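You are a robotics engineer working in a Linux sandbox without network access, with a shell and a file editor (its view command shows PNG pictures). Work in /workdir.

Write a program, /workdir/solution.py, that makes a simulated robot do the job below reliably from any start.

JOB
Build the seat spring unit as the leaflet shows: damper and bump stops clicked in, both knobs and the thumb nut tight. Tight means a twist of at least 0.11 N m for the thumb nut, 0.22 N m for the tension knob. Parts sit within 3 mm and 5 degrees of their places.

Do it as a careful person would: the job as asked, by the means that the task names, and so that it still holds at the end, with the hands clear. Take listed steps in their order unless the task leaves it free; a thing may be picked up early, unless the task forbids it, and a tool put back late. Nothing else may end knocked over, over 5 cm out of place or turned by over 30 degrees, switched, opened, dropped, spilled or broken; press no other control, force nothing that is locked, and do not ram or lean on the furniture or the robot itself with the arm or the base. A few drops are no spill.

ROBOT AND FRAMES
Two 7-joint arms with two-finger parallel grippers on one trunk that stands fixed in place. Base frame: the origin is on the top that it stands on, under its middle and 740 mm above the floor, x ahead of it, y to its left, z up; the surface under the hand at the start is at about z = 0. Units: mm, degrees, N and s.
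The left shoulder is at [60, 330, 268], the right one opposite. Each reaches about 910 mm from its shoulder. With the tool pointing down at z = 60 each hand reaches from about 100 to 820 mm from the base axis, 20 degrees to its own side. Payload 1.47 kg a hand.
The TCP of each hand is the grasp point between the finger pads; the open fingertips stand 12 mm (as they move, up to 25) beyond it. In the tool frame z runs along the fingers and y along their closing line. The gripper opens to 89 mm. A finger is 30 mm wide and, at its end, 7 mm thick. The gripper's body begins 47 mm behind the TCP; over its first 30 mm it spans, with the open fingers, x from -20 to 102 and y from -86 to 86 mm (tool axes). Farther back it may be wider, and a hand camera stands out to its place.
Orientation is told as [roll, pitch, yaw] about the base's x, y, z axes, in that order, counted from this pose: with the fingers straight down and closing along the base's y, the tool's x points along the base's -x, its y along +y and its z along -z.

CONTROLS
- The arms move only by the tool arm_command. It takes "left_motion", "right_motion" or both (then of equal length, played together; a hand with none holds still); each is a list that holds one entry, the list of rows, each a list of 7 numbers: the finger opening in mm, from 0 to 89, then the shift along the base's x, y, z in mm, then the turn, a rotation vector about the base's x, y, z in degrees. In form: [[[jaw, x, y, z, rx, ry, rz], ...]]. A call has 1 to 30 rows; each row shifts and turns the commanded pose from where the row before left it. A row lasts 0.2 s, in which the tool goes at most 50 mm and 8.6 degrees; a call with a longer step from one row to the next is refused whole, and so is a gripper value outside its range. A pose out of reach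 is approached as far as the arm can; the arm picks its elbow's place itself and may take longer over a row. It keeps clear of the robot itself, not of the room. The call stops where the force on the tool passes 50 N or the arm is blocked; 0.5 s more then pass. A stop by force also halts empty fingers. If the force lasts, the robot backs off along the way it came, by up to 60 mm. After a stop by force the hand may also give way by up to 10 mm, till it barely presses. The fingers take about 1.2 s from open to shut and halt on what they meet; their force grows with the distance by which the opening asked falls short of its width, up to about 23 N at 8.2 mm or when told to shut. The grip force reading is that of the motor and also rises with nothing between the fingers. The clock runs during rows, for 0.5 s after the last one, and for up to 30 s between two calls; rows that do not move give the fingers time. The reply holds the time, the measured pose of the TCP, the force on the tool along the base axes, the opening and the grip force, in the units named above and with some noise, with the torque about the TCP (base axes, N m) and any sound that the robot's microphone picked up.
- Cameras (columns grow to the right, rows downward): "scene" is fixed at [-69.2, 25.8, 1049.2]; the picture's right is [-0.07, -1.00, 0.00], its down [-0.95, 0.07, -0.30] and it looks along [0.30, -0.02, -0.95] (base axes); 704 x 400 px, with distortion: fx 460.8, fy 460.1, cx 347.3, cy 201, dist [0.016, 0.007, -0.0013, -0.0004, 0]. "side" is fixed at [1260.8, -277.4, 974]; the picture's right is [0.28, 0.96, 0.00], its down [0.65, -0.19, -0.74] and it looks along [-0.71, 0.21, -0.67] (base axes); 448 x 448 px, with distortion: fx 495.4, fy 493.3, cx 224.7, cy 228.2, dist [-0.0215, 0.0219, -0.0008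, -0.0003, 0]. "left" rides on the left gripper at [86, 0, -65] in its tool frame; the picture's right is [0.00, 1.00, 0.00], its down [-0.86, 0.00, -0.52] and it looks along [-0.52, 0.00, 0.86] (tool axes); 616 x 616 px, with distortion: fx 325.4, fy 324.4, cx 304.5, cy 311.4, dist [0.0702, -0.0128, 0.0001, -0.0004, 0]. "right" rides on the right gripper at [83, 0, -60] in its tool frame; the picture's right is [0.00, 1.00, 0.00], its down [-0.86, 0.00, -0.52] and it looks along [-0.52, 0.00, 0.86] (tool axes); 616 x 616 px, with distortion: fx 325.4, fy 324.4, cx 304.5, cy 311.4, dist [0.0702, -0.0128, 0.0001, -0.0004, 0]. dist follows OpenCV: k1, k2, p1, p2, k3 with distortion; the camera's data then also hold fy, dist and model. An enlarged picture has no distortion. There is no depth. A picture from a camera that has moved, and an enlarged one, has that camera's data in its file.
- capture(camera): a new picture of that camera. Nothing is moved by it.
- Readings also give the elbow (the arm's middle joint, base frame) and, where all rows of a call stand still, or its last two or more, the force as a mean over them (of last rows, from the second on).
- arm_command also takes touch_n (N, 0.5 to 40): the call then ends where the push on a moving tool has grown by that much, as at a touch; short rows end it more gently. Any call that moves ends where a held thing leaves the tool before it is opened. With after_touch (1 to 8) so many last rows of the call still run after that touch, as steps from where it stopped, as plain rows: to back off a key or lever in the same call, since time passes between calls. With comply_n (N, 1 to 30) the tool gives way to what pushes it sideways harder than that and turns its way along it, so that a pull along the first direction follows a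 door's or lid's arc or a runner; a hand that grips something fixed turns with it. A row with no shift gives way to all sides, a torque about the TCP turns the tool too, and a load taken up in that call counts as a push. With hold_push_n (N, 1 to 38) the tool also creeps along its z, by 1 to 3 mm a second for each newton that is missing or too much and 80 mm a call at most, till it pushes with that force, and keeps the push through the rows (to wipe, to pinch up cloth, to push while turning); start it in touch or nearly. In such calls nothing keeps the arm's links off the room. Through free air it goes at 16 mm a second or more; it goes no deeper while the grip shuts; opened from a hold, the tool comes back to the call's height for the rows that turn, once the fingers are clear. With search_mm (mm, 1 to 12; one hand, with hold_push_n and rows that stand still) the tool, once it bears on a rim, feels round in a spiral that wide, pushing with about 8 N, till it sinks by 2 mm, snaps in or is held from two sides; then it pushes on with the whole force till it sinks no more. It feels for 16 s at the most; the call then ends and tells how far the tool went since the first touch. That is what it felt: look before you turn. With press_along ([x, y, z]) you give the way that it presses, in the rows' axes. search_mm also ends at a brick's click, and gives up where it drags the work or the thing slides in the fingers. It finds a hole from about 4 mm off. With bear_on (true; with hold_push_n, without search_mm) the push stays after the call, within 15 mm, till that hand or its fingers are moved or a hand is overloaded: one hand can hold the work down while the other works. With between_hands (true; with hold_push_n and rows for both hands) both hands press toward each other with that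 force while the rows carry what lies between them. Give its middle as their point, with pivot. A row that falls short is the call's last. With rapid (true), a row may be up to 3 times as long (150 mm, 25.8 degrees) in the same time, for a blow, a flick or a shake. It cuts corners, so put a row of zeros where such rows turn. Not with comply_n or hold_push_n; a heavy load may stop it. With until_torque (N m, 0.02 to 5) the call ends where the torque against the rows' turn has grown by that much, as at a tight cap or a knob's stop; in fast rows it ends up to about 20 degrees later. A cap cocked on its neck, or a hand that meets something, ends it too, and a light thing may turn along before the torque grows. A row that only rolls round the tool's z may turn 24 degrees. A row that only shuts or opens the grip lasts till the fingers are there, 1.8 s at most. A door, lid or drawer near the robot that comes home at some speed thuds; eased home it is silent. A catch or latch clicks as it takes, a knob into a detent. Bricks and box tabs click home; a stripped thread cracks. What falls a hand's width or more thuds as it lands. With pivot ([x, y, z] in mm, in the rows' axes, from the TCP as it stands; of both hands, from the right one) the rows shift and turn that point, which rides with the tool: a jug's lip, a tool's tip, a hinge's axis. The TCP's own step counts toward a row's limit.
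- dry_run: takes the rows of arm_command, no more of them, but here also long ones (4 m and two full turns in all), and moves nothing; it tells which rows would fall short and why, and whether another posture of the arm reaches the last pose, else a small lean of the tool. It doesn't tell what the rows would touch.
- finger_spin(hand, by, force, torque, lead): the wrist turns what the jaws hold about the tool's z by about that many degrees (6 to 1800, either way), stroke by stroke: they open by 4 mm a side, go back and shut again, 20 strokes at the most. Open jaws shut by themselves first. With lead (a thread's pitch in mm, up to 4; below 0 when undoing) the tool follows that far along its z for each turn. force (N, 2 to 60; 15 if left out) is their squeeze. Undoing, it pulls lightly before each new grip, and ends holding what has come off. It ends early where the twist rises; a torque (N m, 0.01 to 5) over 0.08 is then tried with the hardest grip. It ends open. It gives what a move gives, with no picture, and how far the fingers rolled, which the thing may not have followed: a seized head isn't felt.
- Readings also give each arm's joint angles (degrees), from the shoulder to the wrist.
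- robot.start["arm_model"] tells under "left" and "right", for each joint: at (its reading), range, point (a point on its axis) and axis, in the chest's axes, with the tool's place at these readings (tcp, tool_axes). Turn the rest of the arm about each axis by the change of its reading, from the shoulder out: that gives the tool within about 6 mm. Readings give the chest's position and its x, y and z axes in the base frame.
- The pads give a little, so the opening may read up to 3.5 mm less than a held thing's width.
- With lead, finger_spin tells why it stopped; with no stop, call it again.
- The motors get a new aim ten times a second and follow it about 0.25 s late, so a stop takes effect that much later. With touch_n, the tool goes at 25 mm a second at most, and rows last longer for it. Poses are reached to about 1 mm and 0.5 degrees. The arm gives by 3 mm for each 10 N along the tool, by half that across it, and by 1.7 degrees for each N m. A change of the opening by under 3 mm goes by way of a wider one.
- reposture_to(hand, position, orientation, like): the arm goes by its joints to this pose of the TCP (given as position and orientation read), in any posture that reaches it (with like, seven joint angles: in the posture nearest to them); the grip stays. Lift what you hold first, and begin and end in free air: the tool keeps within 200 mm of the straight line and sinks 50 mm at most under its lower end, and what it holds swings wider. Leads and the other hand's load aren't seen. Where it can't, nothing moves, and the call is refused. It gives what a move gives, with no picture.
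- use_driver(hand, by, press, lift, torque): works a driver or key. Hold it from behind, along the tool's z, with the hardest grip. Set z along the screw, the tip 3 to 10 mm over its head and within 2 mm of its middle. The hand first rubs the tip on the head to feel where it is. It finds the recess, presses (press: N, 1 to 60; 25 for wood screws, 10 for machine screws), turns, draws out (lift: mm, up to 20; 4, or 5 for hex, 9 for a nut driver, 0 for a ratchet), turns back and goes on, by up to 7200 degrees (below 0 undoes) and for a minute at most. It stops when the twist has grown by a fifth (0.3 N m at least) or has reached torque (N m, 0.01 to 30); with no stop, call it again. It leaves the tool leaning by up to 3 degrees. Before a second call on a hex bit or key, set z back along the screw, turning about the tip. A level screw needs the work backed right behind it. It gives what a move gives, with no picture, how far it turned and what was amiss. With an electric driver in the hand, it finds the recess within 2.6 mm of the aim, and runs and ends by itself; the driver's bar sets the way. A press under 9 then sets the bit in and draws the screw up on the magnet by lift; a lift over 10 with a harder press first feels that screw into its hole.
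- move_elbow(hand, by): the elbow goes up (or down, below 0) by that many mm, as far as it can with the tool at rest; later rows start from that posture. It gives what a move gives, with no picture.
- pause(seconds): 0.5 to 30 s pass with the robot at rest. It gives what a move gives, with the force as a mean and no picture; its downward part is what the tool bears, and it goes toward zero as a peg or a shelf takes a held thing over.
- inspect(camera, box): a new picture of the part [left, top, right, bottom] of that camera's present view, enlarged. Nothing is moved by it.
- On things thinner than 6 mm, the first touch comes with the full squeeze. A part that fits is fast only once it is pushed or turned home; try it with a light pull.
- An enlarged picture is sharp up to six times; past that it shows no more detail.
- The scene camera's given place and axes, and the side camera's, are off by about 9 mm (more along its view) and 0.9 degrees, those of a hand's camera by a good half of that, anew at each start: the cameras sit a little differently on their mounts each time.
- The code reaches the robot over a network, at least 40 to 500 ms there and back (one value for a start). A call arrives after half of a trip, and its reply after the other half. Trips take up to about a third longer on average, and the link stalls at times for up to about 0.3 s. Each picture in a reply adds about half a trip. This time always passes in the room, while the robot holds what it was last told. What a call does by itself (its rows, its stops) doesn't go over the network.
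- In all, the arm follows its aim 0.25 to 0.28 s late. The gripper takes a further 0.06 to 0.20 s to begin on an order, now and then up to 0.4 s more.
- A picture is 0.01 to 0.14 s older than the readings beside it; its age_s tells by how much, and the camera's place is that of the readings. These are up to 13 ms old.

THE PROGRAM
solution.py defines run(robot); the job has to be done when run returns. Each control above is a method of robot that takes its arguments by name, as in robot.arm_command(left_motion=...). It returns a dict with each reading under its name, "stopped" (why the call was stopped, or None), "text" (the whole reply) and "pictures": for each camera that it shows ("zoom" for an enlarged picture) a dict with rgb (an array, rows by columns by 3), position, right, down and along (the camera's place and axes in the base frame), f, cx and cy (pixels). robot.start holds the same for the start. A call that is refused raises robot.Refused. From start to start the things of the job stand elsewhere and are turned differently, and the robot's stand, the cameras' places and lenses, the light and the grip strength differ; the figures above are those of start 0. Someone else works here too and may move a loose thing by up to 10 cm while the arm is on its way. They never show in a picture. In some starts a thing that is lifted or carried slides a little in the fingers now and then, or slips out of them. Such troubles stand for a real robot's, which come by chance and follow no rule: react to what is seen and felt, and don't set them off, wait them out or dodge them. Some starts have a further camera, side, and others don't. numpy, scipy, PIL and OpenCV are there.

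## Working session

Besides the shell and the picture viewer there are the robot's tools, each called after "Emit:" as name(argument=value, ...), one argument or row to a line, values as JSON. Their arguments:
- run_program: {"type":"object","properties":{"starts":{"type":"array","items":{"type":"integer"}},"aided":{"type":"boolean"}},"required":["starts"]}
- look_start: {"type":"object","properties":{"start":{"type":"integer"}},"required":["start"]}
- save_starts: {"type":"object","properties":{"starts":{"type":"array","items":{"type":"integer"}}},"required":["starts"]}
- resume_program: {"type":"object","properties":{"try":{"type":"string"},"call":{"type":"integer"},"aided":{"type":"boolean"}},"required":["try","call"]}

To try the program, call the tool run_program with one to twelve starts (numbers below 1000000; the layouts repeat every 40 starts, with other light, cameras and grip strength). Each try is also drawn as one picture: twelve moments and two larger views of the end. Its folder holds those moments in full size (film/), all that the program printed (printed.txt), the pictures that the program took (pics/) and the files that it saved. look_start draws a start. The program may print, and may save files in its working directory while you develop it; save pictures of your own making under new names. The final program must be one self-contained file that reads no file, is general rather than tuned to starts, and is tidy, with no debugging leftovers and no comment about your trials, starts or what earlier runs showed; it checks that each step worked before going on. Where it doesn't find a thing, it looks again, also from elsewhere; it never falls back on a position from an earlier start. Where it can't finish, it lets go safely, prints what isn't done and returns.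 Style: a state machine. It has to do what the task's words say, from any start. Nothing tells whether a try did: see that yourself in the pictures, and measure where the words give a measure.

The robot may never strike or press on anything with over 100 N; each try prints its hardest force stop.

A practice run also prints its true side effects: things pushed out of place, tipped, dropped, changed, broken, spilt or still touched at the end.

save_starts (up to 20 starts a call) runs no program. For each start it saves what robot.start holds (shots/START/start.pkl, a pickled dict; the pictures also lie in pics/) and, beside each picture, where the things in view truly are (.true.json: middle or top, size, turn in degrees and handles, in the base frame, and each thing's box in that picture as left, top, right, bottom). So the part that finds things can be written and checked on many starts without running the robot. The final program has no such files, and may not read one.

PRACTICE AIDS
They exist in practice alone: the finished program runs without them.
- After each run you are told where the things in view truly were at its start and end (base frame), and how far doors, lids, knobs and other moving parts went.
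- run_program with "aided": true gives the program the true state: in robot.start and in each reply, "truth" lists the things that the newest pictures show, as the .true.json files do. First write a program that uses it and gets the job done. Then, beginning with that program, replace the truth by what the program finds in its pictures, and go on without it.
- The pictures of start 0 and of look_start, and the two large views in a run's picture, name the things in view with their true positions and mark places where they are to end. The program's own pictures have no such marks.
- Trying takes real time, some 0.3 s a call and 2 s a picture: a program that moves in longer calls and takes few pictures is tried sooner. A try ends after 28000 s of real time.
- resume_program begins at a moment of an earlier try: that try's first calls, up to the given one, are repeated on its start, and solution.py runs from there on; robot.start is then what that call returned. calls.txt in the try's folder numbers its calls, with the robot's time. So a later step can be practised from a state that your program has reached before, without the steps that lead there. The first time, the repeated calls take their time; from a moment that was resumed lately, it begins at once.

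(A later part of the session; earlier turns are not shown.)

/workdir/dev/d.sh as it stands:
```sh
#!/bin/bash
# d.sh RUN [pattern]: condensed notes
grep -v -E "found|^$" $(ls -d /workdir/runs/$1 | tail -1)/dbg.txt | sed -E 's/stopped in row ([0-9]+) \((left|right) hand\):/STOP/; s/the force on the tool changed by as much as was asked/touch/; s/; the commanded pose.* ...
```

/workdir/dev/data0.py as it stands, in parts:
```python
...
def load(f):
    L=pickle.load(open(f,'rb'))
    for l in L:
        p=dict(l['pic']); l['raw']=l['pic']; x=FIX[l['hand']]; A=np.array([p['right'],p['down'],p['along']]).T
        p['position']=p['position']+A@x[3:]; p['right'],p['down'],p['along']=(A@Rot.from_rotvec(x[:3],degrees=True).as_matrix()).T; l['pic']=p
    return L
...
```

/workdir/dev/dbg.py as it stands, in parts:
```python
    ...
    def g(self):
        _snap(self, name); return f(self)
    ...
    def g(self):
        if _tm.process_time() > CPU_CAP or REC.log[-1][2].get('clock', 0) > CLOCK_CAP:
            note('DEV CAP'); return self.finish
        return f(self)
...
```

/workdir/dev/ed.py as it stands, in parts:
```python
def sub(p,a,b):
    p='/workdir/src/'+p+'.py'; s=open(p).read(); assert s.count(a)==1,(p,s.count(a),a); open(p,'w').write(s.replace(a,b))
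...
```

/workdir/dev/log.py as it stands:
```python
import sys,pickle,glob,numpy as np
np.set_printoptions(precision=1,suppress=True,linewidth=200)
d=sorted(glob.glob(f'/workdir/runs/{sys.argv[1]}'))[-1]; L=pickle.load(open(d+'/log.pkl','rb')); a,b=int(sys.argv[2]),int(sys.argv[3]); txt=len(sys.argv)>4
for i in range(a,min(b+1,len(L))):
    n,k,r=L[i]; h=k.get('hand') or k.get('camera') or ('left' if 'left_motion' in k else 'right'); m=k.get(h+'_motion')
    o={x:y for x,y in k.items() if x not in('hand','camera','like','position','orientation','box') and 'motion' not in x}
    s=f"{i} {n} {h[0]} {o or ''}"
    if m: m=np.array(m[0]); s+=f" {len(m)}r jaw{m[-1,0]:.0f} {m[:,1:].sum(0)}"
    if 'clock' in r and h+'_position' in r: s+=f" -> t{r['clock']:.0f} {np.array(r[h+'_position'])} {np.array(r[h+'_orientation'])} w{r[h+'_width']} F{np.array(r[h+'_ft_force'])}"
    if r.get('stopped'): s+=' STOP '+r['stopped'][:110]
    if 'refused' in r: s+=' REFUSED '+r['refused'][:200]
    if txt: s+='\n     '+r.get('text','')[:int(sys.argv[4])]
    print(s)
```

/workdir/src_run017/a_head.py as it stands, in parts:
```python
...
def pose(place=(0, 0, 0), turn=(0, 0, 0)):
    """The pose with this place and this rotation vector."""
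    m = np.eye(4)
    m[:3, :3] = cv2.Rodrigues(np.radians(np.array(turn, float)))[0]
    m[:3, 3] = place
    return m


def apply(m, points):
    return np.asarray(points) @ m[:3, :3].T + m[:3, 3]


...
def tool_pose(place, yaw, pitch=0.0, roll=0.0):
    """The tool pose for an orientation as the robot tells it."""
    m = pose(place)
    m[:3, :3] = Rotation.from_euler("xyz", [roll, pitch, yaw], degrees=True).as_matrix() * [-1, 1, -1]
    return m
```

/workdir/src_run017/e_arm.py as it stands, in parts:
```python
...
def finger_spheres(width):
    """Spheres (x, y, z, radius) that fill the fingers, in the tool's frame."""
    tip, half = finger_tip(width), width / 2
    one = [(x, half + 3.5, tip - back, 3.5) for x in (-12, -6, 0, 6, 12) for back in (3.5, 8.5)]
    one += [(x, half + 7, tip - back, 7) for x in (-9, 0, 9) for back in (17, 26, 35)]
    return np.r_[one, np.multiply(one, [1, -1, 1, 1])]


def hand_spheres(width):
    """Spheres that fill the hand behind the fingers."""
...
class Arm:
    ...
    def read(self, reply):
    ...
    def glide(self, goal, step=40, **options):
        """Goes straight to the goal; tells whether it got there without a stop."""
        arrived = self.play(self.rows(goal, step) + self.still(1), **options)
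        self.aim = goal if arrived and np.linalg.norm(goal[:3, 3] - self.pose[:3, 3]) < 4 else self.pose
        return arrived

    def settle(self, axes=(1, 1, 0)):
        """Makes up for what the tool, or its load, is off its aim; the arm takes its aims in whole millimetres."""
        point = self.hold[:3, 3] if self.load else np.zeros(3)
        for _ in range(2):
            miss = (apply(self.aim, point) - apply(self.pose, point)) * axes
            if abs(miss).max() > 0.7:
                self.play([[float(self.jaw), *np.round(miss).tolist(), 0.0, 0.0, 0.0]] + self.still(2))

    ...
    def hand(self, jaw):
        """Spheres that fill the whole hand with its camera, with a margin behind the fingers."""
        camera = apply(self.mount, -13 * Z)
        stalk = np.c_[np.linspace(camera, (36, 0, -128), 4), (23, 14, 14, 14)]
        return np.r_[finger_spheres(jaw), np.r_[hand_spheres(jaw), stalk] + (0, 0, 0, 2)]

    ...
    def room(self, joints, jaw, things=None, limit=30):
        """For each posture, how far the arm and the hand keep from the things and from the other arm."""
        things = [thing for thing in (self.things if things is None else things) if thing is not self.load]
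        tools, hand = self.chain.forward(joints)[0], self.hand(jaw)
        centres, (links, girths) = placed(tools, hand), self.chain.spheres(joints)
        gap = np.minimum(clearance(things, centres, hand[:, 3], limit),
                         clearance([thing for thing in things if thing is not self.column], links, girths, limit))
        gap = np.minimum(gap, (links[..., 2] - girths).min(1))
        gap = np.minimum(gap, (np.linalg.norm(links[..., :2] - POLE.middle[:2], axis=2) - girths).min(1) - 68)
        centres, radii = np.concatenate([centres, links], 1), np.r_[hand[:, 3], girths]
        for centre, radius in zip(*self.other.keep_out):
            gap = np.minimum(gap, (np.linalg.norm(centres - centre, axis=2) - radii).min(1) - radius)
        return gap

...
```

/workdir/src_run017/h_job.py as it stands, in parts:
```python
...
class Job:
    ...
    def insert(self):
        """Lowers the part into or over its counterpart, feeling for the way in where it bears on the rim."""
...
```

```bash
cd /workdir; cat dev/load.py | head -60; cat > /tmp/t1.py <<'E'
import sys,pickle,re; sys.path.insert(0,'/workdir')
import numpy as np
exec(open('/workdir/src/a_head.py').read()); exec(open('/workdir/src/b_shapes.py').read()); exec(open('/workdir/src/c_parts.py').read()); exec(open('/workdir/src/e_arm.py').read())
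np.set_printoptions(precision=1,suppress=True)
axis=np.array([60,330.])
def gaps(tool,jaw):
    out=[]
    for sp in (finger_spheres(jaw),hand_spheres(jaw)):
        c=apply(tool,sp[:,:3]); g=np.linalg.norm(c[:,:2]-axis,axis=1)-sp[:,3]; k=g.argmin(); out+= [g[k],c[k,2]]
    return np.array(out)
L=pickle.load(open('/workdir/runs/019_start26/log.pkl','rb'))
for i,(n,k,r) in enumerate(L):
    if n=='arm_command' and "robot's body" in r['text']:
        o=r['left_orientation']; t=tool_pose(r['left_position'],o[2],o[1],o[0]); print(i,r['left_position'],o[1],gaps(t,42))
r=L[29][2]; o=r['left_orientation']; print('ok',gaps(tool_pose(r['left_position'],o[2],o[1],o[0]),42))
out=pickle.load(open('/workdir/runs/018_start26/probe.pkl','rb'))
rs=[230,150,130,120,110,100,90,80,70]
for tag,z,t in out:
    m=re.findall(r'row (\d+): ([^;]*); short by ([\d.]+) mm',t)
    if tag[0]=='own' and tag[1]==45 and m and tag[2]:
        r=rs[int(m[0][0])-1]+float(m[0][2]); _,az,lean,yaw=tag
        way = np.array([np.cos(np.radians(az)), np.sin(np.radians(az))])
        tool=pose(np.r_[axis + r * way, z]) @ pose(turn=lean * np.r_[-way[1], way[0], 0]) @ tool_pose((0, 0, 0), az + yaw)
        print(tag,z,r,gaps(tool,89),gaps(tool,42))
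E
python /tmp/t1.py
```

```text
import pickle,sys,time,glob,os
for f in sorted(glob.glob('/workdir/src/*.py')): exec(compile(open(f).read(),f,'exec'))
np.set_printoptions(precision=1,suppress=True,linewidth=200)
sys.path.insert(0,'/workdir/dev')
from mont import mont
TRUTH=pickle.load(open('/workdir/truth_all.pkl','rb'))
class Replay:
    class Refused(Exception): pass
    def __init__(s,d):
        if not os.path.isdir(d): d=sorted(glob.glob(f'/workdir/runs/{d}'))[-1]
        s.d=d; s.log=pickle.load(open(d+'/log.pkl','rb')); s.i=0; s.layout=int(d.split('start')[-1].split('_')[0])%40
        files=sorted(glob.glob(d+'/pics/*.png'),key=lambda f:int(os.path.basename(f).split('_')[0])); s.files={}
        later=[f for f in files if not os.path.basename(f).startswith('000')]
        for i,(n,k,r) in enumerate(s.log):
            if i and 'pictures' in r and r['pictures']: s.files[i]=later.pop(0) if later else None
        s.start=s.log[0][2]
        for c,p in s.start['pictures'].items(): p['rgb']=np.zeros((616,616,3),np.uint8)
    def pic(s,i):
        (c,p),=s.log[i][2]['pictures'].items(); p=dict(p); p['rgb']=cv2.imread(s.files[i])[...,::-1]; return c,p
    def __getattr__(s,name):
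        def f(**k):
            s.i+=1; n,kk,r=s.log[s.i]
            assert n==name,(s.i,n,name)
            if 'refused' in r: raise s.Refused(r['refused'])
            if s.i in s.files: c,p=s.pic(s.i); r=dict(r,pictures={c:p})
            return r
        return f
    def views(s,only=None):
        s.arms={h:Arm(s,h,[]) for h in HANDS}; V=[]
        for i,(n,k,r) in enumerate(s.log):
            if 'left_position' in r:
                for a in s.arms.values(): a.read(r)
            if i in s.files and (only is None or i in only): v=View(s.pic(i)[1],s.arms[k['camera']]); v.i=i; V.append(v)
        return V
    def truth(s):
        T={}
        for n,k,r in s.log:
            for t in r.get('truth',[]): T[(t['name'],tuple(t['centre']))]=t
        return list(T.values())
def show(ims,cols,size,labels=None,name='m'): cv2.imwrite(f'/workdir/pics/{name}.png',mont([np.ascontiguousarray(i[...,::-1]) if i.ndim==3 else cv2.cvtColor(i,cv2.COLOR_GRAY2BGR) for i in ims],cols,size,labels))
def overlay(v,things,crop=False,size=600,gamma=.75):
    im=(255*(v.rgb/255.)**gamma).astype(np.uint8); P=np.vstack([np.zeros((0,2))]+[Outline(v,sh,pl).pixels for sh,pl in things]); lo=np.zeros(2,int)
    if crop and len(P): lo=np.maximum(P.min(0)-15,0).astype(int); hi=np.minimum(P.max(0)+15,v.size).astype(int); im=im[lo[1]:hi[1],lo[0]:hi[0]]
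    k=size/max(im.shape[:2]); im=cv2.resize(im,None,fx=k,fy=k,interpolation=cv2.INTER_CUBIC)
    for p in (P-lo+.5)*k-.5: cv2.circle(im,(int(p[0]*16),int(p[1]*16)),10,(255,0,255),-1,cv2.LINE_AA,4)
    return im
def note(*a): pass
def restore(run,call,state=None):
    """Job as it was at the last snapshot at or before this call; J.view(i) gives the view of call i."""
    R=Replay(run); S=[s for s in pickle.load(open(R.d+'/snap.pkl','rb')) if s['call']<=call and state in(None,s['state'])][-1]; J=Job(R)
    K={k.name:k for k in LEAFLET_ORDER}; SH=dict(base=BASE,leaflet=LEAFLET,rack=RACK,rest=REST); del J.things[4:]
    for n,p,seat,home,sure,fast in S['things'][4:]: J.things.append(Thing(n,K[n].shape if n in K else SH[n],p,K.get(n),seat,fast,home,sure))
    J.base=[t for t in J.things if t.name=='base'][0]; J.part=None if S['part'] is None else J.things[S['part']]; J.goal=S['goal']; J.R=R; J.S=S
    def at(i):
        r=[r for _,_,r in R.log[:i+1] if 'left_position' in r][-1]
        for a in J.arms: a.read(r); a.aim=a.pose; a.keep_out=a.outline()
    def view(i): at(i); return View(R.pic(i)[1],J.arms[HANDS.index(R.log[i][1]['camera'])])
    for a,(m,w,h,j,p,l) in zip(J.arms,S['arms']): a.mount,a.white,a.hold,a.jaw,a.parked=m,w,h,j,p
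    S0=[s for s in pickle.load(open(R.d+'/snap.pkl','rb')) if s['state']=='choose'][:1]
    for a in J.arms*len(S0): a.ground=cv2.convexHull(np.float32([t[1][:2,3] for t in S0[0]['things'][4:] if t[0]!='leaflet']))[:,0].astype(float)
12 [128.3, 397.6, 105.7] -38.1 [ 74.5  97.1  96.6 125.3]
15 [130.9, 400.7, 104.5] -38.1 [ 78.2  95.9 100.4 124.1]
19 [131.3, 399.9, 103.9] -38.2 [ 78.   95.3 100.1 123.5]
26 [131.3, 403.4, 102.9] -23.8 [ 82.8  89.2  81.4 207.6]
33 [128.8, 401.5, 109.3] -23.9 [ 79.7  95.7  78.5 214. ]
40 [129.7, 400.5, 102.7] -51.9 [ 76.   99.5 103.7 119.8]
43 [130.6, 400.3, 101.6] -51.9 [ 76.5  98.6 104.2 118.9]
47 [130.9, 400.5, 100.8] -52.3 [ 76.8  98.  104.7 118. ]
54 [160.1, 330.0, 105.0] -38.0 [ 78.4  96.4 100.4 124.6]
57 [160.1, 330.0, 105.0] -38.0 [ 78.4  96.4 100.4 124.6]
61 [158.8, 329.2, 105.9] -38.3 [ 76.8  97.5  99.  125.6]
67 [164.1, 330.0, 104.5] -23.9 [ 84.8  90.8  83.4 209.2]
68 [164.2, 330.0, 104.5] -23.9 [ 84.8  90.8  83.5 209.2]
69 [164.2, 330.0, 104.4] -23.9 [ 84.8  90.7  83.5 209.1]
71 [164.2, 330.0, 104.5] -23.9 [ 84.8  90.8  83.5 209.2]
75 [160.0, 330.6, 109.3] -24.0 [ 80.9  95.7  79.4 214. ]
82 [160.3, 329.7, 103.9] -51.8 [ 77.2 100.8 104.9 121.1]
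85 [159.5, 330.1, 103.8] -52.3 [ 76.3 101.  104.2 121. ]
89 [159.6, 330.9, 105.4] -52.0 [ 76.2 102.4 104.  122.6]
ok [ 83.9  46.8  82.9 165.2]
('own', 45, 20, 180) 12 96.0 [ 91.2   7.7  68.1 116.3] [ 78.1  -3.   68.1 116.3]
('own', 45, 20, 180) 40 96.0 [ 91.2  35.7  68.1 144.3] [ 78.1  25.   68.1 144.3]
('own', 45, 20, 180) 100 94.0 [ 89.5  95.7  66.1 204.3] [ 76.1  85.   66.1 204.3]
('own', 45, 20, 90) 12 137.0 [ 83.2  33.9  77.7 103.8] [101.4  15.2  86.3  79.5]
('own', 45, 20, 90) 40 134.0 [ 80.2  61.9  74.7 131.8] [ 98.4  43.2  83.3 107.5]
('own', 45, 20, 90) 100 128.0 [ 74.2 121.9  68.7 191.8] [ 92.4 103.2  77.3 167.5]
('own', 45, 40, 180) 12 74.0 [ 72.6  12.9  82.4 113.1] [53.8  4.2 76.4 31.3]
('own', 45, 40, 180) 40 90.0 [ 85.6  40.9  98.4 141.1] [68.6 32.2 91.5 59.3]
('own', 45, 40, 180) 100 78.0 [ 75.8 100.9  86.4 201.1] [ 57.4  92.2  80.1 119.3]
('own', 45, 40, 90) 12 126.0 [80.  36.  92.  71.9] [ 90.7  12.2 100.7  88.8]
('own', 45, 40, 90) 40 127.0 [81.  64.  93.  99.9] [ 91.7  40.2 101.7 116.8]
('own', 45, 40, 90) 100 120.0 [ 74.  124.   86.  159.9] [ 84.7 100.2  94.7 176.8]
('own', 45, 60, 180) 40 90.0 [ 86.6  45.9 115.1  61. ] [67.3 40.3 97.3 55.3]
('own', 45, 60, 180) 100 79.0 [ 77.5 105.9 105.3 121. ] [ 57.1 100.3  86.8 115.3]
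('own', 45, 60, 90) 12 116.0 [ 80.8  49.1 103.7  75.9] [ 82.7  23.1 105.7  49.8]
('own', 45, 60, 90) 40 117.0 [ 81.8  77.1 104.7 103.9] [ 83.7  51.1 106.7  77.8]
('own', 45, 60, 90) 100 109.0 [ 73.8 137.1  96.8 163.9] [ 75.7 111.1  98.7 137.8]
```

```bash
cd /workdir; cat dev/ed.py; python - <<'E'
exec(open('dev/ed.py').read())
sub('src/e_arm.py','''        centres, radii = np.concatenate([centres, links], 1), np.r_[hand[:, 3], girths]
        for centre''','''        for arm in (self, self.other):
            gap = np.minimum(gap, (np.linalg.norm((centres - arm.chain.shoulder)[..., :2], axis=2) - hand[:, 3]).min(1) - 80)
        centres, radii = np.concatenate([centres, links], 1), np.r_[hand[:, 3], girths]
        for centre''')
sub('src/e_arm.py','''        self.aim = goal if arrived and np.linalg.norm(goal[:3, 3] - self.pose[:3, 3]) < 4 else self.pose
        return arrived''','''        near = np.linalg.norm(goal[:3, 3] - self.pose[:3, 3]) < 4
        if arrived and not near and "out of reach" in self.text:
            self.barred.append(self.joints)
            arrived = False
        self.aim = goal if arrived and near else self.pose
        return arrived''')
sub('src/e_arm.py','''            miss = (apply(self.aim, point) - apply(self.pose, point)) * axes''','''            miss = np.clip(apply(self.aim, point) - apply(self.pose, point), -6, 6) * axes''')
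E
python - <<'E'
import pickle
L=pickle.load(open('/workdir/runs/017_start23/log.pkl','rb'))
for i,(n,k,r) in enumerate(L):
    s=r.get('stopped')
    if s and 'as much as was asked' not in s: print(i,n,s[:200])
E
```

```text
def sub(p,a,b):
    p='/workdir/src/'+p+'.py'; s=open(p).read(); assert s.count(a)==1,(p,s.count(a),a); open(p,'w').write(s.replace(a,b))
def cut(p,a,b,new):
    p='/workdir/src/'+p+'.py'; s=open(p).read(); i=s.index(a); j=s.index(b,i) if b else len(s); open(p,'w').write(s[:i]+new+s[j:])
121 arm_command stopped in row 5 (right hand): the force on the tool passed its limit at 50 N (the readings are from after the stop); the commanded pose is now the measured one
285 reposture_to stopped (right hand): the held thing left the tool; the commanded pose is now the measured one
375 finger_spin the twist at the wrist rose to the torque asked for
404 finger_spin the twist at the wrist rose to the torque asked for
452 finger_spin the twist at the wrist rose to the torque asked forTraceback (most recent call last):
  File "<stdin>", line 2, in <module>
  File "<string>", line 2, in sub
FileNotFoundError: [Errno 2] No such file or directory: '/workdir/src/src/e_arm.py.py'
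```

```bash
cd /workdir; python - <<'E'
exec(open('dev/ed.py').read())
sub('e_arm','''        centres, radii = np.concatenate([centres, links], 1), np.r_[hand[:, 3], girths]
        for centre''','''        for arm in (self, self.other):
            gap = np.minimum(gap, (np.linalg.norm((centres - arm.chain.shoulder)[..., :2], axis=2) - hand[:, 3]).min(1) - 80)
        centres, radii = np.concatenate([centres, links], 1), np.r_[hand[:, 3], girths]
        for centre''')
sub('e_arm','''        self.aim = goal if arrived and np.linalg.norm(goal[:3, 3] - self.pose[:3, 3]) < 4 else self.pose
        return arrived''','''        near = np.linalg.norm(goal[:3, 3] - self.pose[:3, 3]) < 4
        if arrived and not near and "out of reach" in self.text:
            self.barred.append(self.joints)
            arrived = False
        self.aim = goal if arrived and near else self.pose
        return arrived''')
sub('e_arm','''            miss = (apply(self.aim, point) - apply(self.pose, point)) * axes''','''            miss = np.clip(apply(self.aim, point) - apply(self.pose, point), -6, 6) * axes''')
E
python dev/log.py 017_start23 108 128; dev/d.sh 017_start23 | awk -F'[[ ]' '$2>=100 && $2<=135'
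```

```text
108 reposture_to r  -> t282 [ 232.9 -291.   123.6] [   0.4  -16.  -135. ] w35.9 F[1.  0.  0.1]
109 inspect r 
110 arm_command r  2r jaw36 [ -0.1   1.5 -25.   -0.   -0.    0. ] -> t284 [ 233.4 -291.2   98.7] [  -0.1  -16.  -135. ] w35.9 F[-0.1  0.5 -1. ]
111 arm_command r {'touch_n': 6} 3r jaw36 [  0.   0. -55.   0.   0.   0.] -> t287 [ 233.3 -290.5   42.8] [  -0.1  -16.  -134.9] w35.9 F[-1.2 -0.1  1. ]
112 arm_command r  3r jaw36 [0. 1. 1. 0. 0. 0.] -> t288 [ 233.2 -288.9   44.1] [  -0.1  -16.  -134.9] w35.9 F[ 0.1  0.7 -0.4]
113 arm_command r  3r jaw36 [ 0. -1.  0.  0.  0.  0.] -> t290 [ 233.4 -290.2   44.1] [  -0.1  -16.  -134.9] w35.9 F[ 0.2 -0.4 -0.6]
114 arm_command r  2r jaw0 [0. 0. 0. 0. 0. 0.] -> t292 [ 233.5 -290.2   44.1] [  -0.1  -16.  -134.9] w23.4 F[0.3 0.3 0.9]
115 arm_command r  4r jaw0 [ 0.   0.  80.2  0.   0.   0. ] -> t293 [ 234.  -289.6  124. ] [  -0.1  -16.  -135. ] w23.4 F[ 0.5  0.  -0.5]
116 reposture_to r  -> t295 [ 351.1 -262.4  229.9] [  -0.1  -16.  -134.9] w23.4 F[ 0.   0.4 -0.6]
117 reposture_to r  -> t296 [380.5  -6.9 229.8] [  0.  -16.1 -74.6] w23.4 F[ 0.7 -1.2 -0.3]
118 reposture_to r  -> t298 [381.8  -7.8 182.4] [  0.  -16.1 -74.9] w23.4 F[-0.2 -0.6 -0.8]
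119 inspect r 
120 capture r 
121 arm_command r  5r jaw0 [   0.2    1.3 -120.8   -0.1    0.4   -0.3] -> t301 [383.1  -5.4  77.5] [ -0.8 -15.4 -74.5] w0.0 F[-1.4 -2.   2. ] STOP stopped in row 5 (right hand): the force on the tool passed its limit at 50 N (the readings are from after the
122 arm_command r  2r jaw36 [0. 0. 0. 0. 0. 0.] -> t303 [383.2  -5.3  77.5] [ -0.7 -15.4 -74.5] w36.0 F[ 0.  -0.8  1. ]
123 arm_command r  3r jaw36 [ 0.   0.  72.5  0.   0.   0. ] -> t304 [383.3  -5.9 150.5] [ -0.7 -15.4 -74.5] w36.0 F[0.7 0.3 0. ]
124 arm_command r  2r jaw36 [ 0.   0.  32.9  0.   0.   0. ] -> t305 [383.7  -6.8 184.5] [ -0.7 -15.4 -74.6] w36.0 F[-1.  -0.9 -0.1]
125 inspect r 
126 reposture_to r  -> t307 [379.5  -1.9 177.7] [ -0.2  -0.1 -59.9] w36.0 F[ 0.1  0.4 -0.2]
127 arm_command r  4r jaw36 [  0.    0.  -80.5   0.    0.    0. ] -> t309 [377.9  -0.9  98. ] [ -0.2  -0.1 -60. ] w36.0 F[-0.4 -0.3  0.1]
128 arm_command r {'touch_n': 6} 3r jaw36 [  0.   0. -55.   0.   0.   0.] -> t312 [378.5  -1.8  42.3] [ -0.2  -0.1 -60. ] w36.0 F[-0.2  0.  -0.2]
[100 249s] over [-0.2 0.2 15.] [0.1 -0. 0.1]
[101 251s] down [-0.1 0.7 2.2] [-0.6 1.5 -2.1] True snap
[102 253s] down [-0.1 0.7 2.2] [-0.5 0.8 0.6] True snap
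[105 257s] check [-0. 0.4 -0.8] 0.79
[105 257s] plan bump stop right 48 6.0 lean 16 drop 0
[109 282s] seen [237.7 -285.4 -0.] [-0.1 1.5 -0.] 0 0.84
[114 292s] gripped 23.4 [0.3 0.3 0.9]
[119 298s] held [-0.8 -0.6 0.2] [-0.5 -0.1 -0.2] 0.97 23.4
[120 298s] base support 0.84
[120 298s] base [-0.4 0.2 -0.] 0.03
[121 301s] TROUBLE line_up the part slipped out of the fingers
[125 305s] check [0.1 -1. -0.9] 0.9
[125 305s] plan bump stop right 48 1.0 lean 0 drop 0
[131 317s] gripped 24.1 [-2.8 -0.8 0.]
[132 318s] down [0.2 0.1 -0.] [-5.8 -3.5 6.3] False 
[133 320s] pushed [0.2 0.1 -0.1] [-11.1 -9.4 19.1] False 
[134 322s] pushed [0.6 0.5 -0.3] [-2.2 -2.4 0.6] True pop
```

```bash
cd /workdir; python dev/log.py 017_start23 131 142; dev/d.sh 017_start23 | awk -F'[[ ]' '$2>=134 && $2<=160'; python - <<'E'
import pickle,glob,collections
L=pickle.load(open('/workdir/runs/017_start23/log.pkl','rb'))
for i in (121,133,134,135): print(i,L[i][2].get('heard'), L[i][2]['text'].split('chest axes')[1][60:], [l for l in L[i][2]['text'].split('\n') if 'heard' in l or 'sound' in l])
C=collections.Counter()
for d in sorted(glob.glob('/workdir/runs/01[3-7]*/log.pkl')):
    try: L=pickle.load(open(d,'rb'))
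    except: continue
    for i,(n,k,r) in enumerate(L):
        h=r.get('heard')
        if h: C[str(h)]+=1
        if h and 'pop' in str(h): print(d,i)
print(C)
E
```

```text
131 arm_command r  2r jaw0 [0. 0. 0. 0. 0. 0.] -> t317 [379.8  -1.3  41. ] [ -0.3  -0.1 -60. ] w24.1 F[-2.8 -0.8  0. ]
132 arm_command r {'touch_n': 9} 2r jaw0 [ 0.   0.  -1.9  0.   0.   0. ] -> t318 [379.9  -1.2  41. ] [ -0.4  -0.1 -60. ] w24.1 F[-5.8 -3.5  6.3]
133 arm_command r {'touch_n': 18} 5r jaw0 [ 0.  0. -6.  0.  0.  0.] -> t320 [379.9  -1.2  40.9] [ -0.4  -0.1 -60. ] w24.1 F[-11.1  -9.4  19.1]
134 arm_command r {'touch_n': 8.899999999999999} 17r jaw0 [  0.   0. -16.   0.   0.   0.] -> t322 [380.3  -0.9  40.7] [ -0.4   0.  -60. ] w24.1 F[-2.2 -2.4  0.6] STOP stopped in row 6 (right hand): the force on the tool changed by as much as was asked; the commanded pose now l
135 arm_command r {'touch_n': 4} 5r jaw0 [0. 0. 4. 0. 0. 0.] -> t323 [380.   -1.2  44.8] [ -0.3   0.1 -60. ] w24.1 F[-0.7 -1.8 -1.2]
136 arm_command r {'touch_n': 4} 5r jaw0 [ 0.   0.  -3.9  0.   0.   0. ] -> t325 [379.9  -1.2  44.7] [ -0.3   0.1 -60. ] w24.1 F[-0.6 -1.  -0.5] STOP stopped in row 2 (right hand): the force on the tool changed by as much as was asked; the commanded pose now l
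137 arm_command r  2r jaw36 [0. 0. 0. 0. 0. 0.] -> t326 [380.5  -0.7  44.8] [ -0.3   0.1 -60. ] w35.7 F[ 0.9 -0.1 -0.3]
138 arm_command r  5r jaw36 [  0.    0.  132.7   0.    0.    0. ] -> t328 [380.3   0.3 176.4] [  0.    0.2 -60. ] w35.7 F[-0.5 -0.1  0. ]
139 inspect r 
140 arm_command l  2r jaw36 [0. 0. 0. 0. 0. 0.] -> t331 [168.8 735.6 519.6] [  0.   -0.1 165. ] w35.5 F[-0.4 -0.2 -0.3]
141 reposture_to r  -> t334 [ 529.9 -450.9  353.6] [   0.2   -0.1 -112.4] w35.7 F[-0.6  0.5 -0.3]
142 reposture_to r  -> t337 [ 168.7 -735.6  520.2] [  -0.1   -0.2 -165. ] w35.7 F[-0.5  0.4 -0.6]
[134 322s] pushed [0.6 0.5 -0.3] [-2.2 -2.4 0.6] True pop
[139 328s] check [-0.1 -0.8 1.1] 0.87
[139 328s] plan bump stop left 48 1.3 lean 0 drop 0
[149 353s] gripped 24.1 [0.5 0.9 0.1]
[150 354s] down [-0.6 -0.3 0.] [-0.6 0.8 -0.1] False 
[151 356s] pushed [-0.4 0.4 -0.9] [-4.8 8. 14.] False snap
[154 360s] check [0.3 0.7 -4.6] 0.71
[154 360s] plan spring cup left 100 3.5 lean 0 drop 48
[159 380s] seen [496.5 209.9 -0.] [-1. -1.5 -0.] 0 0.97
121 snap, thud  snap, thud
stops so far: 1, the hardest at 50 N
stopped in row 5 (right hand): the force on the tool passed its limit at 50 N (the readings are from after the stop); the commanded pose is now the measured one ['heard: snap, thud']
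133 None 
stops so far: 1, the hardest at 50 N []
134 pop  pop
stops so far: 1, the hardest at 50 N
stopped in row 6 (right hand): the force on the tool changed by as much as was asked; the commanded pose now lies on the row's line, as far along as the tool got ['heard: pop']
135 None so far: 1, the hardest at 50 N []
/workdir/runs/017_start23/log.pkl 134
Counter({'snap': 98, 'thud': 23, 'snap, thud': 1, 'pop': 1})
```

```bash
cd /workdir; ls runs/017_start21 runs/017_start21/film | head -40; cat runs/017_start21/printed.txt | head; python - <<'E'
import pickle
L=pickle.load(open('/workdir/runs/017_start21/log.pkl','rb'))
for n,k,r in L[::-1]:
    if r.get('truth'): 
        for t in r['truth'][:4]: print(t)
        break
E
grep -n "sounds" src/*.py
```

```text
runs/017_start21:
calls.txt
dbg.txt
film
film.png
log.pkl
pics
printed.txt
snap.pkl
solution.py

runs/017_start21/film:
00_0s.png
01_43s.png
02_69s.png
03_114s.png
04_173s.png
05_287s.png
06_357s.png
07_494s.png
08_614s.png
09_940s.png
10_1116s.png
11_1288s.png
the bump stop has not clicked in
calls 406 real 1509 cpu 178 MB 307 began 13:34:25
{'name': 'spring unit base', 'centre': [330.0, 0.0, 64.0], 'size': [280.0, 100.0, 127.0], 'yaw': -90.0, 'tilt': 0, 'foot_top_z': [0.0, 127.0]}
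{'name': 'seat bracket', 'centre': [331.0, 0.0, 101.0], 'size': [256.0, 48.0, 24.0], 'yaw': -90.0, 'tilt': 0, 'foot_top_z': [89.0, 113.0]}
{'name': 'rubber buffer', 'centre': [330.0, -1.0, 100.0], 'size': [28.0, 27.0, 12.0], 'yaw': -26.0, 'tilt': 0, 'foot_top_z': [94.0, 106.0]}
{'name': 'spring cup', 'centre': [330.0, -100.0, 21.0], 'size': [50.0, 50.0, 19.0], 'yaw': 88.0, 'tilt': 0, 'foot_top_z': [12.0, 31.0]}
src/e_arm.py:113:        self.other, self.load, self.hold, self.jaw, self.sounds = None, None, None, WIDE, ""
src/e_arm.py:128:        self.sounds += str(reply.get("heard", ""))
src/h_job.py:293:        arm.load, arm.hold, arm.sounds = part, shifted(plan.pinch.hold, miss * [1, 0, 1]), ""
src/h_job.py:370:            note("down", (part_ := self.part.pose - self.goal)[:3, 3], arm.force, bool(arm.stopped), arm.sounds)
src/h_job.py:382:        if not self.lower(end) and "snap" not in arm.sounds and not (kind in CLICKING and part.pose[2, 3] < kind.entry - 4):
src/h_job.py:386:                note("searched", (part.pose - self.goal)[:3, 3], arm.force, arm.stopped, arm.sounds)
src/h_job.py:395:        if "snap" not in arm.sounds:
src/h_job.py:397:            note("pushed", (self.part.pose - self.goal)[:3, 3], arm.force, bool(arm.stopped), arm.sounds)
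src/h_job.py:398:        if "snap" not in arm.sounds:
src/h_job.py:400:            note("pushed", (self.part.pose - self.goal)[:3, 3], arm.force, bool(arm.stopped), arm.sounds)
src/h_job.py:401:        self.part.fast = "snap" in arm.sounds or not arm.lift(4, 1, touch_n=4)
```

```bash
cd /workdir; sed -n 200,420p src/f_find.py
```

```text
def resting(kind, place, tilt, heading, floor=0.0):
    """The pose of a part that lies on the floor with its core over the place and its top toward the heading."""
    turn = pose(turn=heading * Z) @ pose(turn=tilt * Y) @ pose(turn=30 * (kind is KNOB) * Z)  # a knob lies on two lobes
    lowest = min(apply(turn, hull)[:, 2].min() for hull in kind.shape.hulls)
    return shifted(turn, np.r_[place[:2] - apply(turn, kind.core)[:2], floor - lowest])


def refine(views, shape, place, things, spread, reaches):
    """Fits the pose: shifts along the base's axes and turns about them, round the shape's middle."""
    middle = apply(place, shape.middle)

    def model(x, _=None):
        return pose(middle + x[:3], x[3:]) @ shifted(place, -middle)

    x, support = align(views, shape, model, np.maximum(spread, 1e-3), reaches, things)
    return model(x), support


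def slid(view, shape, place, things, reach):
    """Slides the shape over the table to where its outline fits the view best; gives the pose and the contrast."""
    middle, outline = apply(place, shape.middle), Outline(view, shape, place, things)
    if len(outline.points) < 12:
        return place, 0.0
    shift = outline.best_shift(reach)
    contrast = outline.contrast((outline.pixels + shift)[:, None], 0.6 * outline.scale).mean()
    return shifted(place, view.on_level([view.project(middle) + shift], middle[2])[0] - middle), contrast


def showing(views, point, things, count=3):
    """The best few views that show the point."""
    ranked = sorted(views, key=lambda view: -view.worth(point))
    return list(itertools.islice((view for view in ranked if view.sees(point[None], things)[0]), count))


def judged(views, kind, place, things, spread, reaches=(4, 3, 2, 1.2, 0.8)):
    """A part's fitted pose, and how well its edges and its colour bear that out, from 0 to 1."""
    place, support = refine(views, kind.shape, place, things, spread, reaches)
    return place, np.sqrt(support * overlap(views, kind.shape, place, kind.colour, things))


def shelves(things):
    """Those of the things on which a part may lie, each with the height of its flat top."""
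    flat = [thing for thing in things if thing.shape in (BASE, RACK, REST, BRACKET.shape)]
    flat += [Thing("post", POST_END, thing.pose @ pose(x * X)) for thing in flat if thing.shape is BASE for x in (0, *POSTS)]
    return [(thing, apply(thing.pose, thing.shape.solids[0].high[2] * Z)[2]) for thing in flat]


def floors_at(place, things):
    """The heights on which a part near this place may lie."""
    under = [top for thing, top in shelves(things)
             if clearance([thing], np.array([[[*place[:2], top - 2]]]), np.zeros(1))[0] < 3.9]
    return [floor for floor in (0, *under) if abs(floor + 10 - place[2]) < 50]


def may_rest(kind, place, things, give):
    """Whether a part at this pose bears on something and is sunk into nothing, to within so much."""
    solid = [thing for thing in things if thing.kind or thing.shape is BASE or thing.shape is RACK and kind is not DAMPER]
    points = placed(place[None], kind.shape.spheres)
    sunk, bearing_gap = (min(clearance(some, points, np.zeros(1), 12)[0], points[..., 2].min()) for some in (solid, things))
    return sunk > -give and bearing_gap < give + 2


def examine(views, kind, place, things, anyhow):
    """How a round part lies near this place, upright or anyhow: its pose and how well that fits."""
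    floors = floors_at(place, things) or [0]
    views = showing(views, np.r_[place[:2], min(0.8 * kind.shape.high[2], 40) + max(floors)], things)
    tries = []
    for floor, tilt in itertools.product(floors if views else (), (0, *kind.tilts) if anyhow else (0,)):
        for heading in range(0, 360, 20) if tilt % 180 else (0, 20, 40) if kind is KNOB else (0,):
            guess, contrast = slid(views[0], kind.shape, resting(kind, place, tilt, heading, floor), things, 14)
            if may_rest(kind, guess, things, 8):
                cover = overlap(views, kind.shape, guess, kind.colour, things)
                tries.append((contrast + cover + (tilt % 180 == 0) / 4, tilt, guess))
    found = []
    for _, tilt, guess in sorted(tries, key=lambda entry: -entry[0])[:10]:
        guess, score = judged(views, kind, guess, things, [4, 4, 0, 0, 0, 10 * (tilt % 180 > 0 or kind is KNOB)])
        found.append((guess, score - 0.03 * (tilt > 0)))
        if anyhow and len(views) > 1:
            guess, score = judged(views, kind, guess, things, [4, 4, 6, 10, 10, 10], (7, 5, 4, 3, 2, 1.2, 0.8))
            found.append((guess, score - 0.08))
    return max((pair for pair in found if may_rest(kind, pair[0], things, 3)), key=lambda pair: pair[1], default=(None, 0.0))


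def examine_seated(views, part, things):
    """How high a part sits on its post or in its hole: its pose and how well that fits."""
    kind, found = part.kind, []
    spread = [0.5, 0.5, 4, 0, 0, 10 if kind is KNOB else 0.5 * (kind is BRACKET)]
    for height in (part.pose[2, 3], *np.arange(kind.height, kind.entry + 1, 7)):
        guess = shifted(part.pose, (height - part.pose[2, 3]) * Z)
        found.append(judged(views, kind, guess, things, spread, (5, 3, 2, 1.2, 0.8)))
        if found[0][1] > 0.75:
            break
    return max(found, key=lambda pair: pair[1] + 0.05 * (pair is found[0]))


def examine_bracket(views, place, things):
    """How the bracket lies near this pose, flat or tilted on its rest: its pose and how well that fits."""
    shape = BRACKET.shape
    views = showing(views, apply(place, shape.middle), things)
    if not views:
        return None, 0.0
    found = []
    for along, roll in itertools.product((0, -12, 12), (0, -20, 20)):
        guess = level([*apply(place, along * X)[:2], bearing(place[:, 0])]) @ pose(turn=roll * X)
        guess, _ = slid(views[0], shape, shifted(guess, (4 + abs(roll) / 3) * Z), things, 8)
        found.append(judged(views, BRACKET, guess, things, [6, 6, 5, 8, 8, 4], (8, 6, 4, 3, 2, 1.2)))
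    place, score = max(found, key=lambda pair: pair[1])
    if apply(place, shape.corners[::2])[:, 2].max() < 4:
        return judged(views, BRACKET, level([*place[:2, 3], bearing(place[:, 0])]), things, [3, 3, 0, 0, 0, 2])
    return place, score


def off_table(views, place, things):
    """Whether the views show the floor round this place rather than the table's grey."""
    ring = np.c_[np.r_[circle(40), circle(55)] + place[:2], np.zeros(64)]
    grey, floor, seen = 0, 0, 0
    for view in showing(views, np.r_[place[:2], 10], things):
        columns, rows = view.project(ring)[view.sees(ring, things)].astype(int).T
        _, saturation, value = (layer[rows, columns] for layer in view.hsv)
        grey += ((saturation < 0.07) & (abs(value - 0.9) < 0.35)).sum()
        floor += ((saturation > 0.08) & (saturation < 0.3) & (value > 0.4)).sum()
        seen += len(rows)
    return grey < 0.4 * seen or floor > 0.3 * seen


def find_furniture(views, name, shape, colour, things):
    """The rack or the bracket's rest as a thing, or None."""
    found = []
    for _, *x in spots(views, shape, colour, things, np.arange(0, 180, 5), 3):
        near = showing(views, level(x)[:3, 3] + 20 * Z, things)
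        place, support = refine(near, shape, level(x), things, [8, 8, 0, 0, 0, 5], [10, 7, 5, 3, 2])
        found.append((np.sqrt(support * overlap(near, shape, place, colour, things)), Thing(name, shape, place)))
    score, thing = max(found, key=lambda pair: pair[0], default=(0, None))
    return thing if score > 0.4 else None


def perches(views, kind, things):
    """Places on top of the things where the views show the colour of this kind of part."""
    found = []
    for thing, top in shelves(things):
        steps = [np.arange(low, high + 1, 6) for low, high in zip(thing.shape.low[:2], thing.shape.high[:2])]
        points = apply(thing.pose, np.stack(np.meshgrid(*steps, [0]), -1).reshape(-1, 3)) * [1, 1, 0] + (top + 10) * Z
        points = points[clearance(things, points[:, None], np.zeros(1)) > 6]
        total = count = np.zeros(len(points))
        for view in views if len(points) else ():
            weight = view.sees(points, things) * view.worth(points) ** 2
            columns, rows = np.clip(view.project(points), 0, view.size - 1).astype(int).T
            total, count = total + weight * view.coloured(kind.colour)[rows, columns], count + weight
        apart = np.linalg.norm(points - points[:, None], axis=2)
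        share = (apart < 13) @ (total / np.maximum(count, 0.1)) / 14
        for _ in range(3):
            if share.max(initial=0) > 0.4:
                found.append(points[share.argmax()])
                share = share * (apart[share.argmax()] > 30)
    return found


def find_parts(views, kind, count, things, blanks, least, fallen):
    """Up to so many loose parts of this kind that score no less than the least, none of them at the blank places.

    Parts that may have fallen are also looked for on top of other things.
    """
    alike = dict(white=(BASE, RACK), yellow=(REST,), orange=(REST,)).get(kind.colour, ())
    screens = [thing for thing in things if thing.shape in alike or thing.shape not in (BASE, RACK, REST)]
    yaws, found = np.arange(0, 180, 5) if kind is BRACKET else (0,), []
    places = [np.array(x) for _, *x in spots(views, kind.shape, kind.colour, screens, yaws, 2 if kind is BRACKET else 7)]
    for x in places + (perches(views, kind, things) if fallen and kind is not BRACKET else []):
        if x[0] < 15 or any(np.linalg.norm(blank[:2] - x[:2]) < 15 for blank in blanks):
            continue
        if kind is BRACKET:
            place, score = examine_bracket(views, level(x), things)
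        elif kind is DAMPER or floors_at(x, things) != [0] or not off_table(views, x, things):
            place, score = examine(views, kind, x, things, False)
            if (score > 0.12 or place is None) and score < 0.7 and sum(known > 0.7 for known, _ in found) < count:
                place, score = examine(views, kind, x, things, True)
        else:
            continue
        if score > least and all(np.linalg.norm(blank[:2] - apply(place, kind.core)[:2]) > 15 for blank in blanks):
            part = Thing(kind.name, kind.shape, place, kind)
            part.sure = score > 0.6 and part.tilt < 3 and abs(place[2, 3]) < 2 and not fallen
            part.score = score
            found.append((score, part))
    parts = []
    for _, part in sorted(found, key=lambda pair: -pair[0]):
        if all(np.linalg.norm(part.middle - other.middle) > 1.5 * kind.shape.high[1] for other in parts):
            parts.append(part)
    return parts[:count]


def find_hold(view, kind, hold, things):
    """How the part really sits in the fingers, given how it was taken; and how well that is borne out."""
    pivot = (finger_tip(view.arm.width) - 6) * Z

    def model(x, _=None):
        return view.tool @ pose(pivot + x[:3], x[3:]) @ shifted(hold, -pivot)

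    spread, down = [2, 0.7, 2, 1, 3, 1], -view.tool[2, :3] * [1, 0, 1]
    x, support = align([view], kind.shape, model, spread, [3, 2, 1.2, 0.8, 0.5], things)
    for slide, turn in itertools.product((0, 5, 11, 18), (0, 12, -12, 25, -25)) if support < 0.6 else ():
        x, support = max((x, support), align([view], kind.shape, model, [4, 0.7, 4, 1, 8, 1], [6, 4, 3, 2, 1.2, 0.8, 0.5],
                                             things, np.r_[slide * down, turn * Y]), key=lambda pair: pair[1])
    sight = unit(pivot - view.arm.mount[:3, 3])  # the picture tells little about the place along this line
    x[:3] -= np.clip(x[0] / sight[0], -1, 1) * sight
    return inverse(view.tool) @ model(x), support
```

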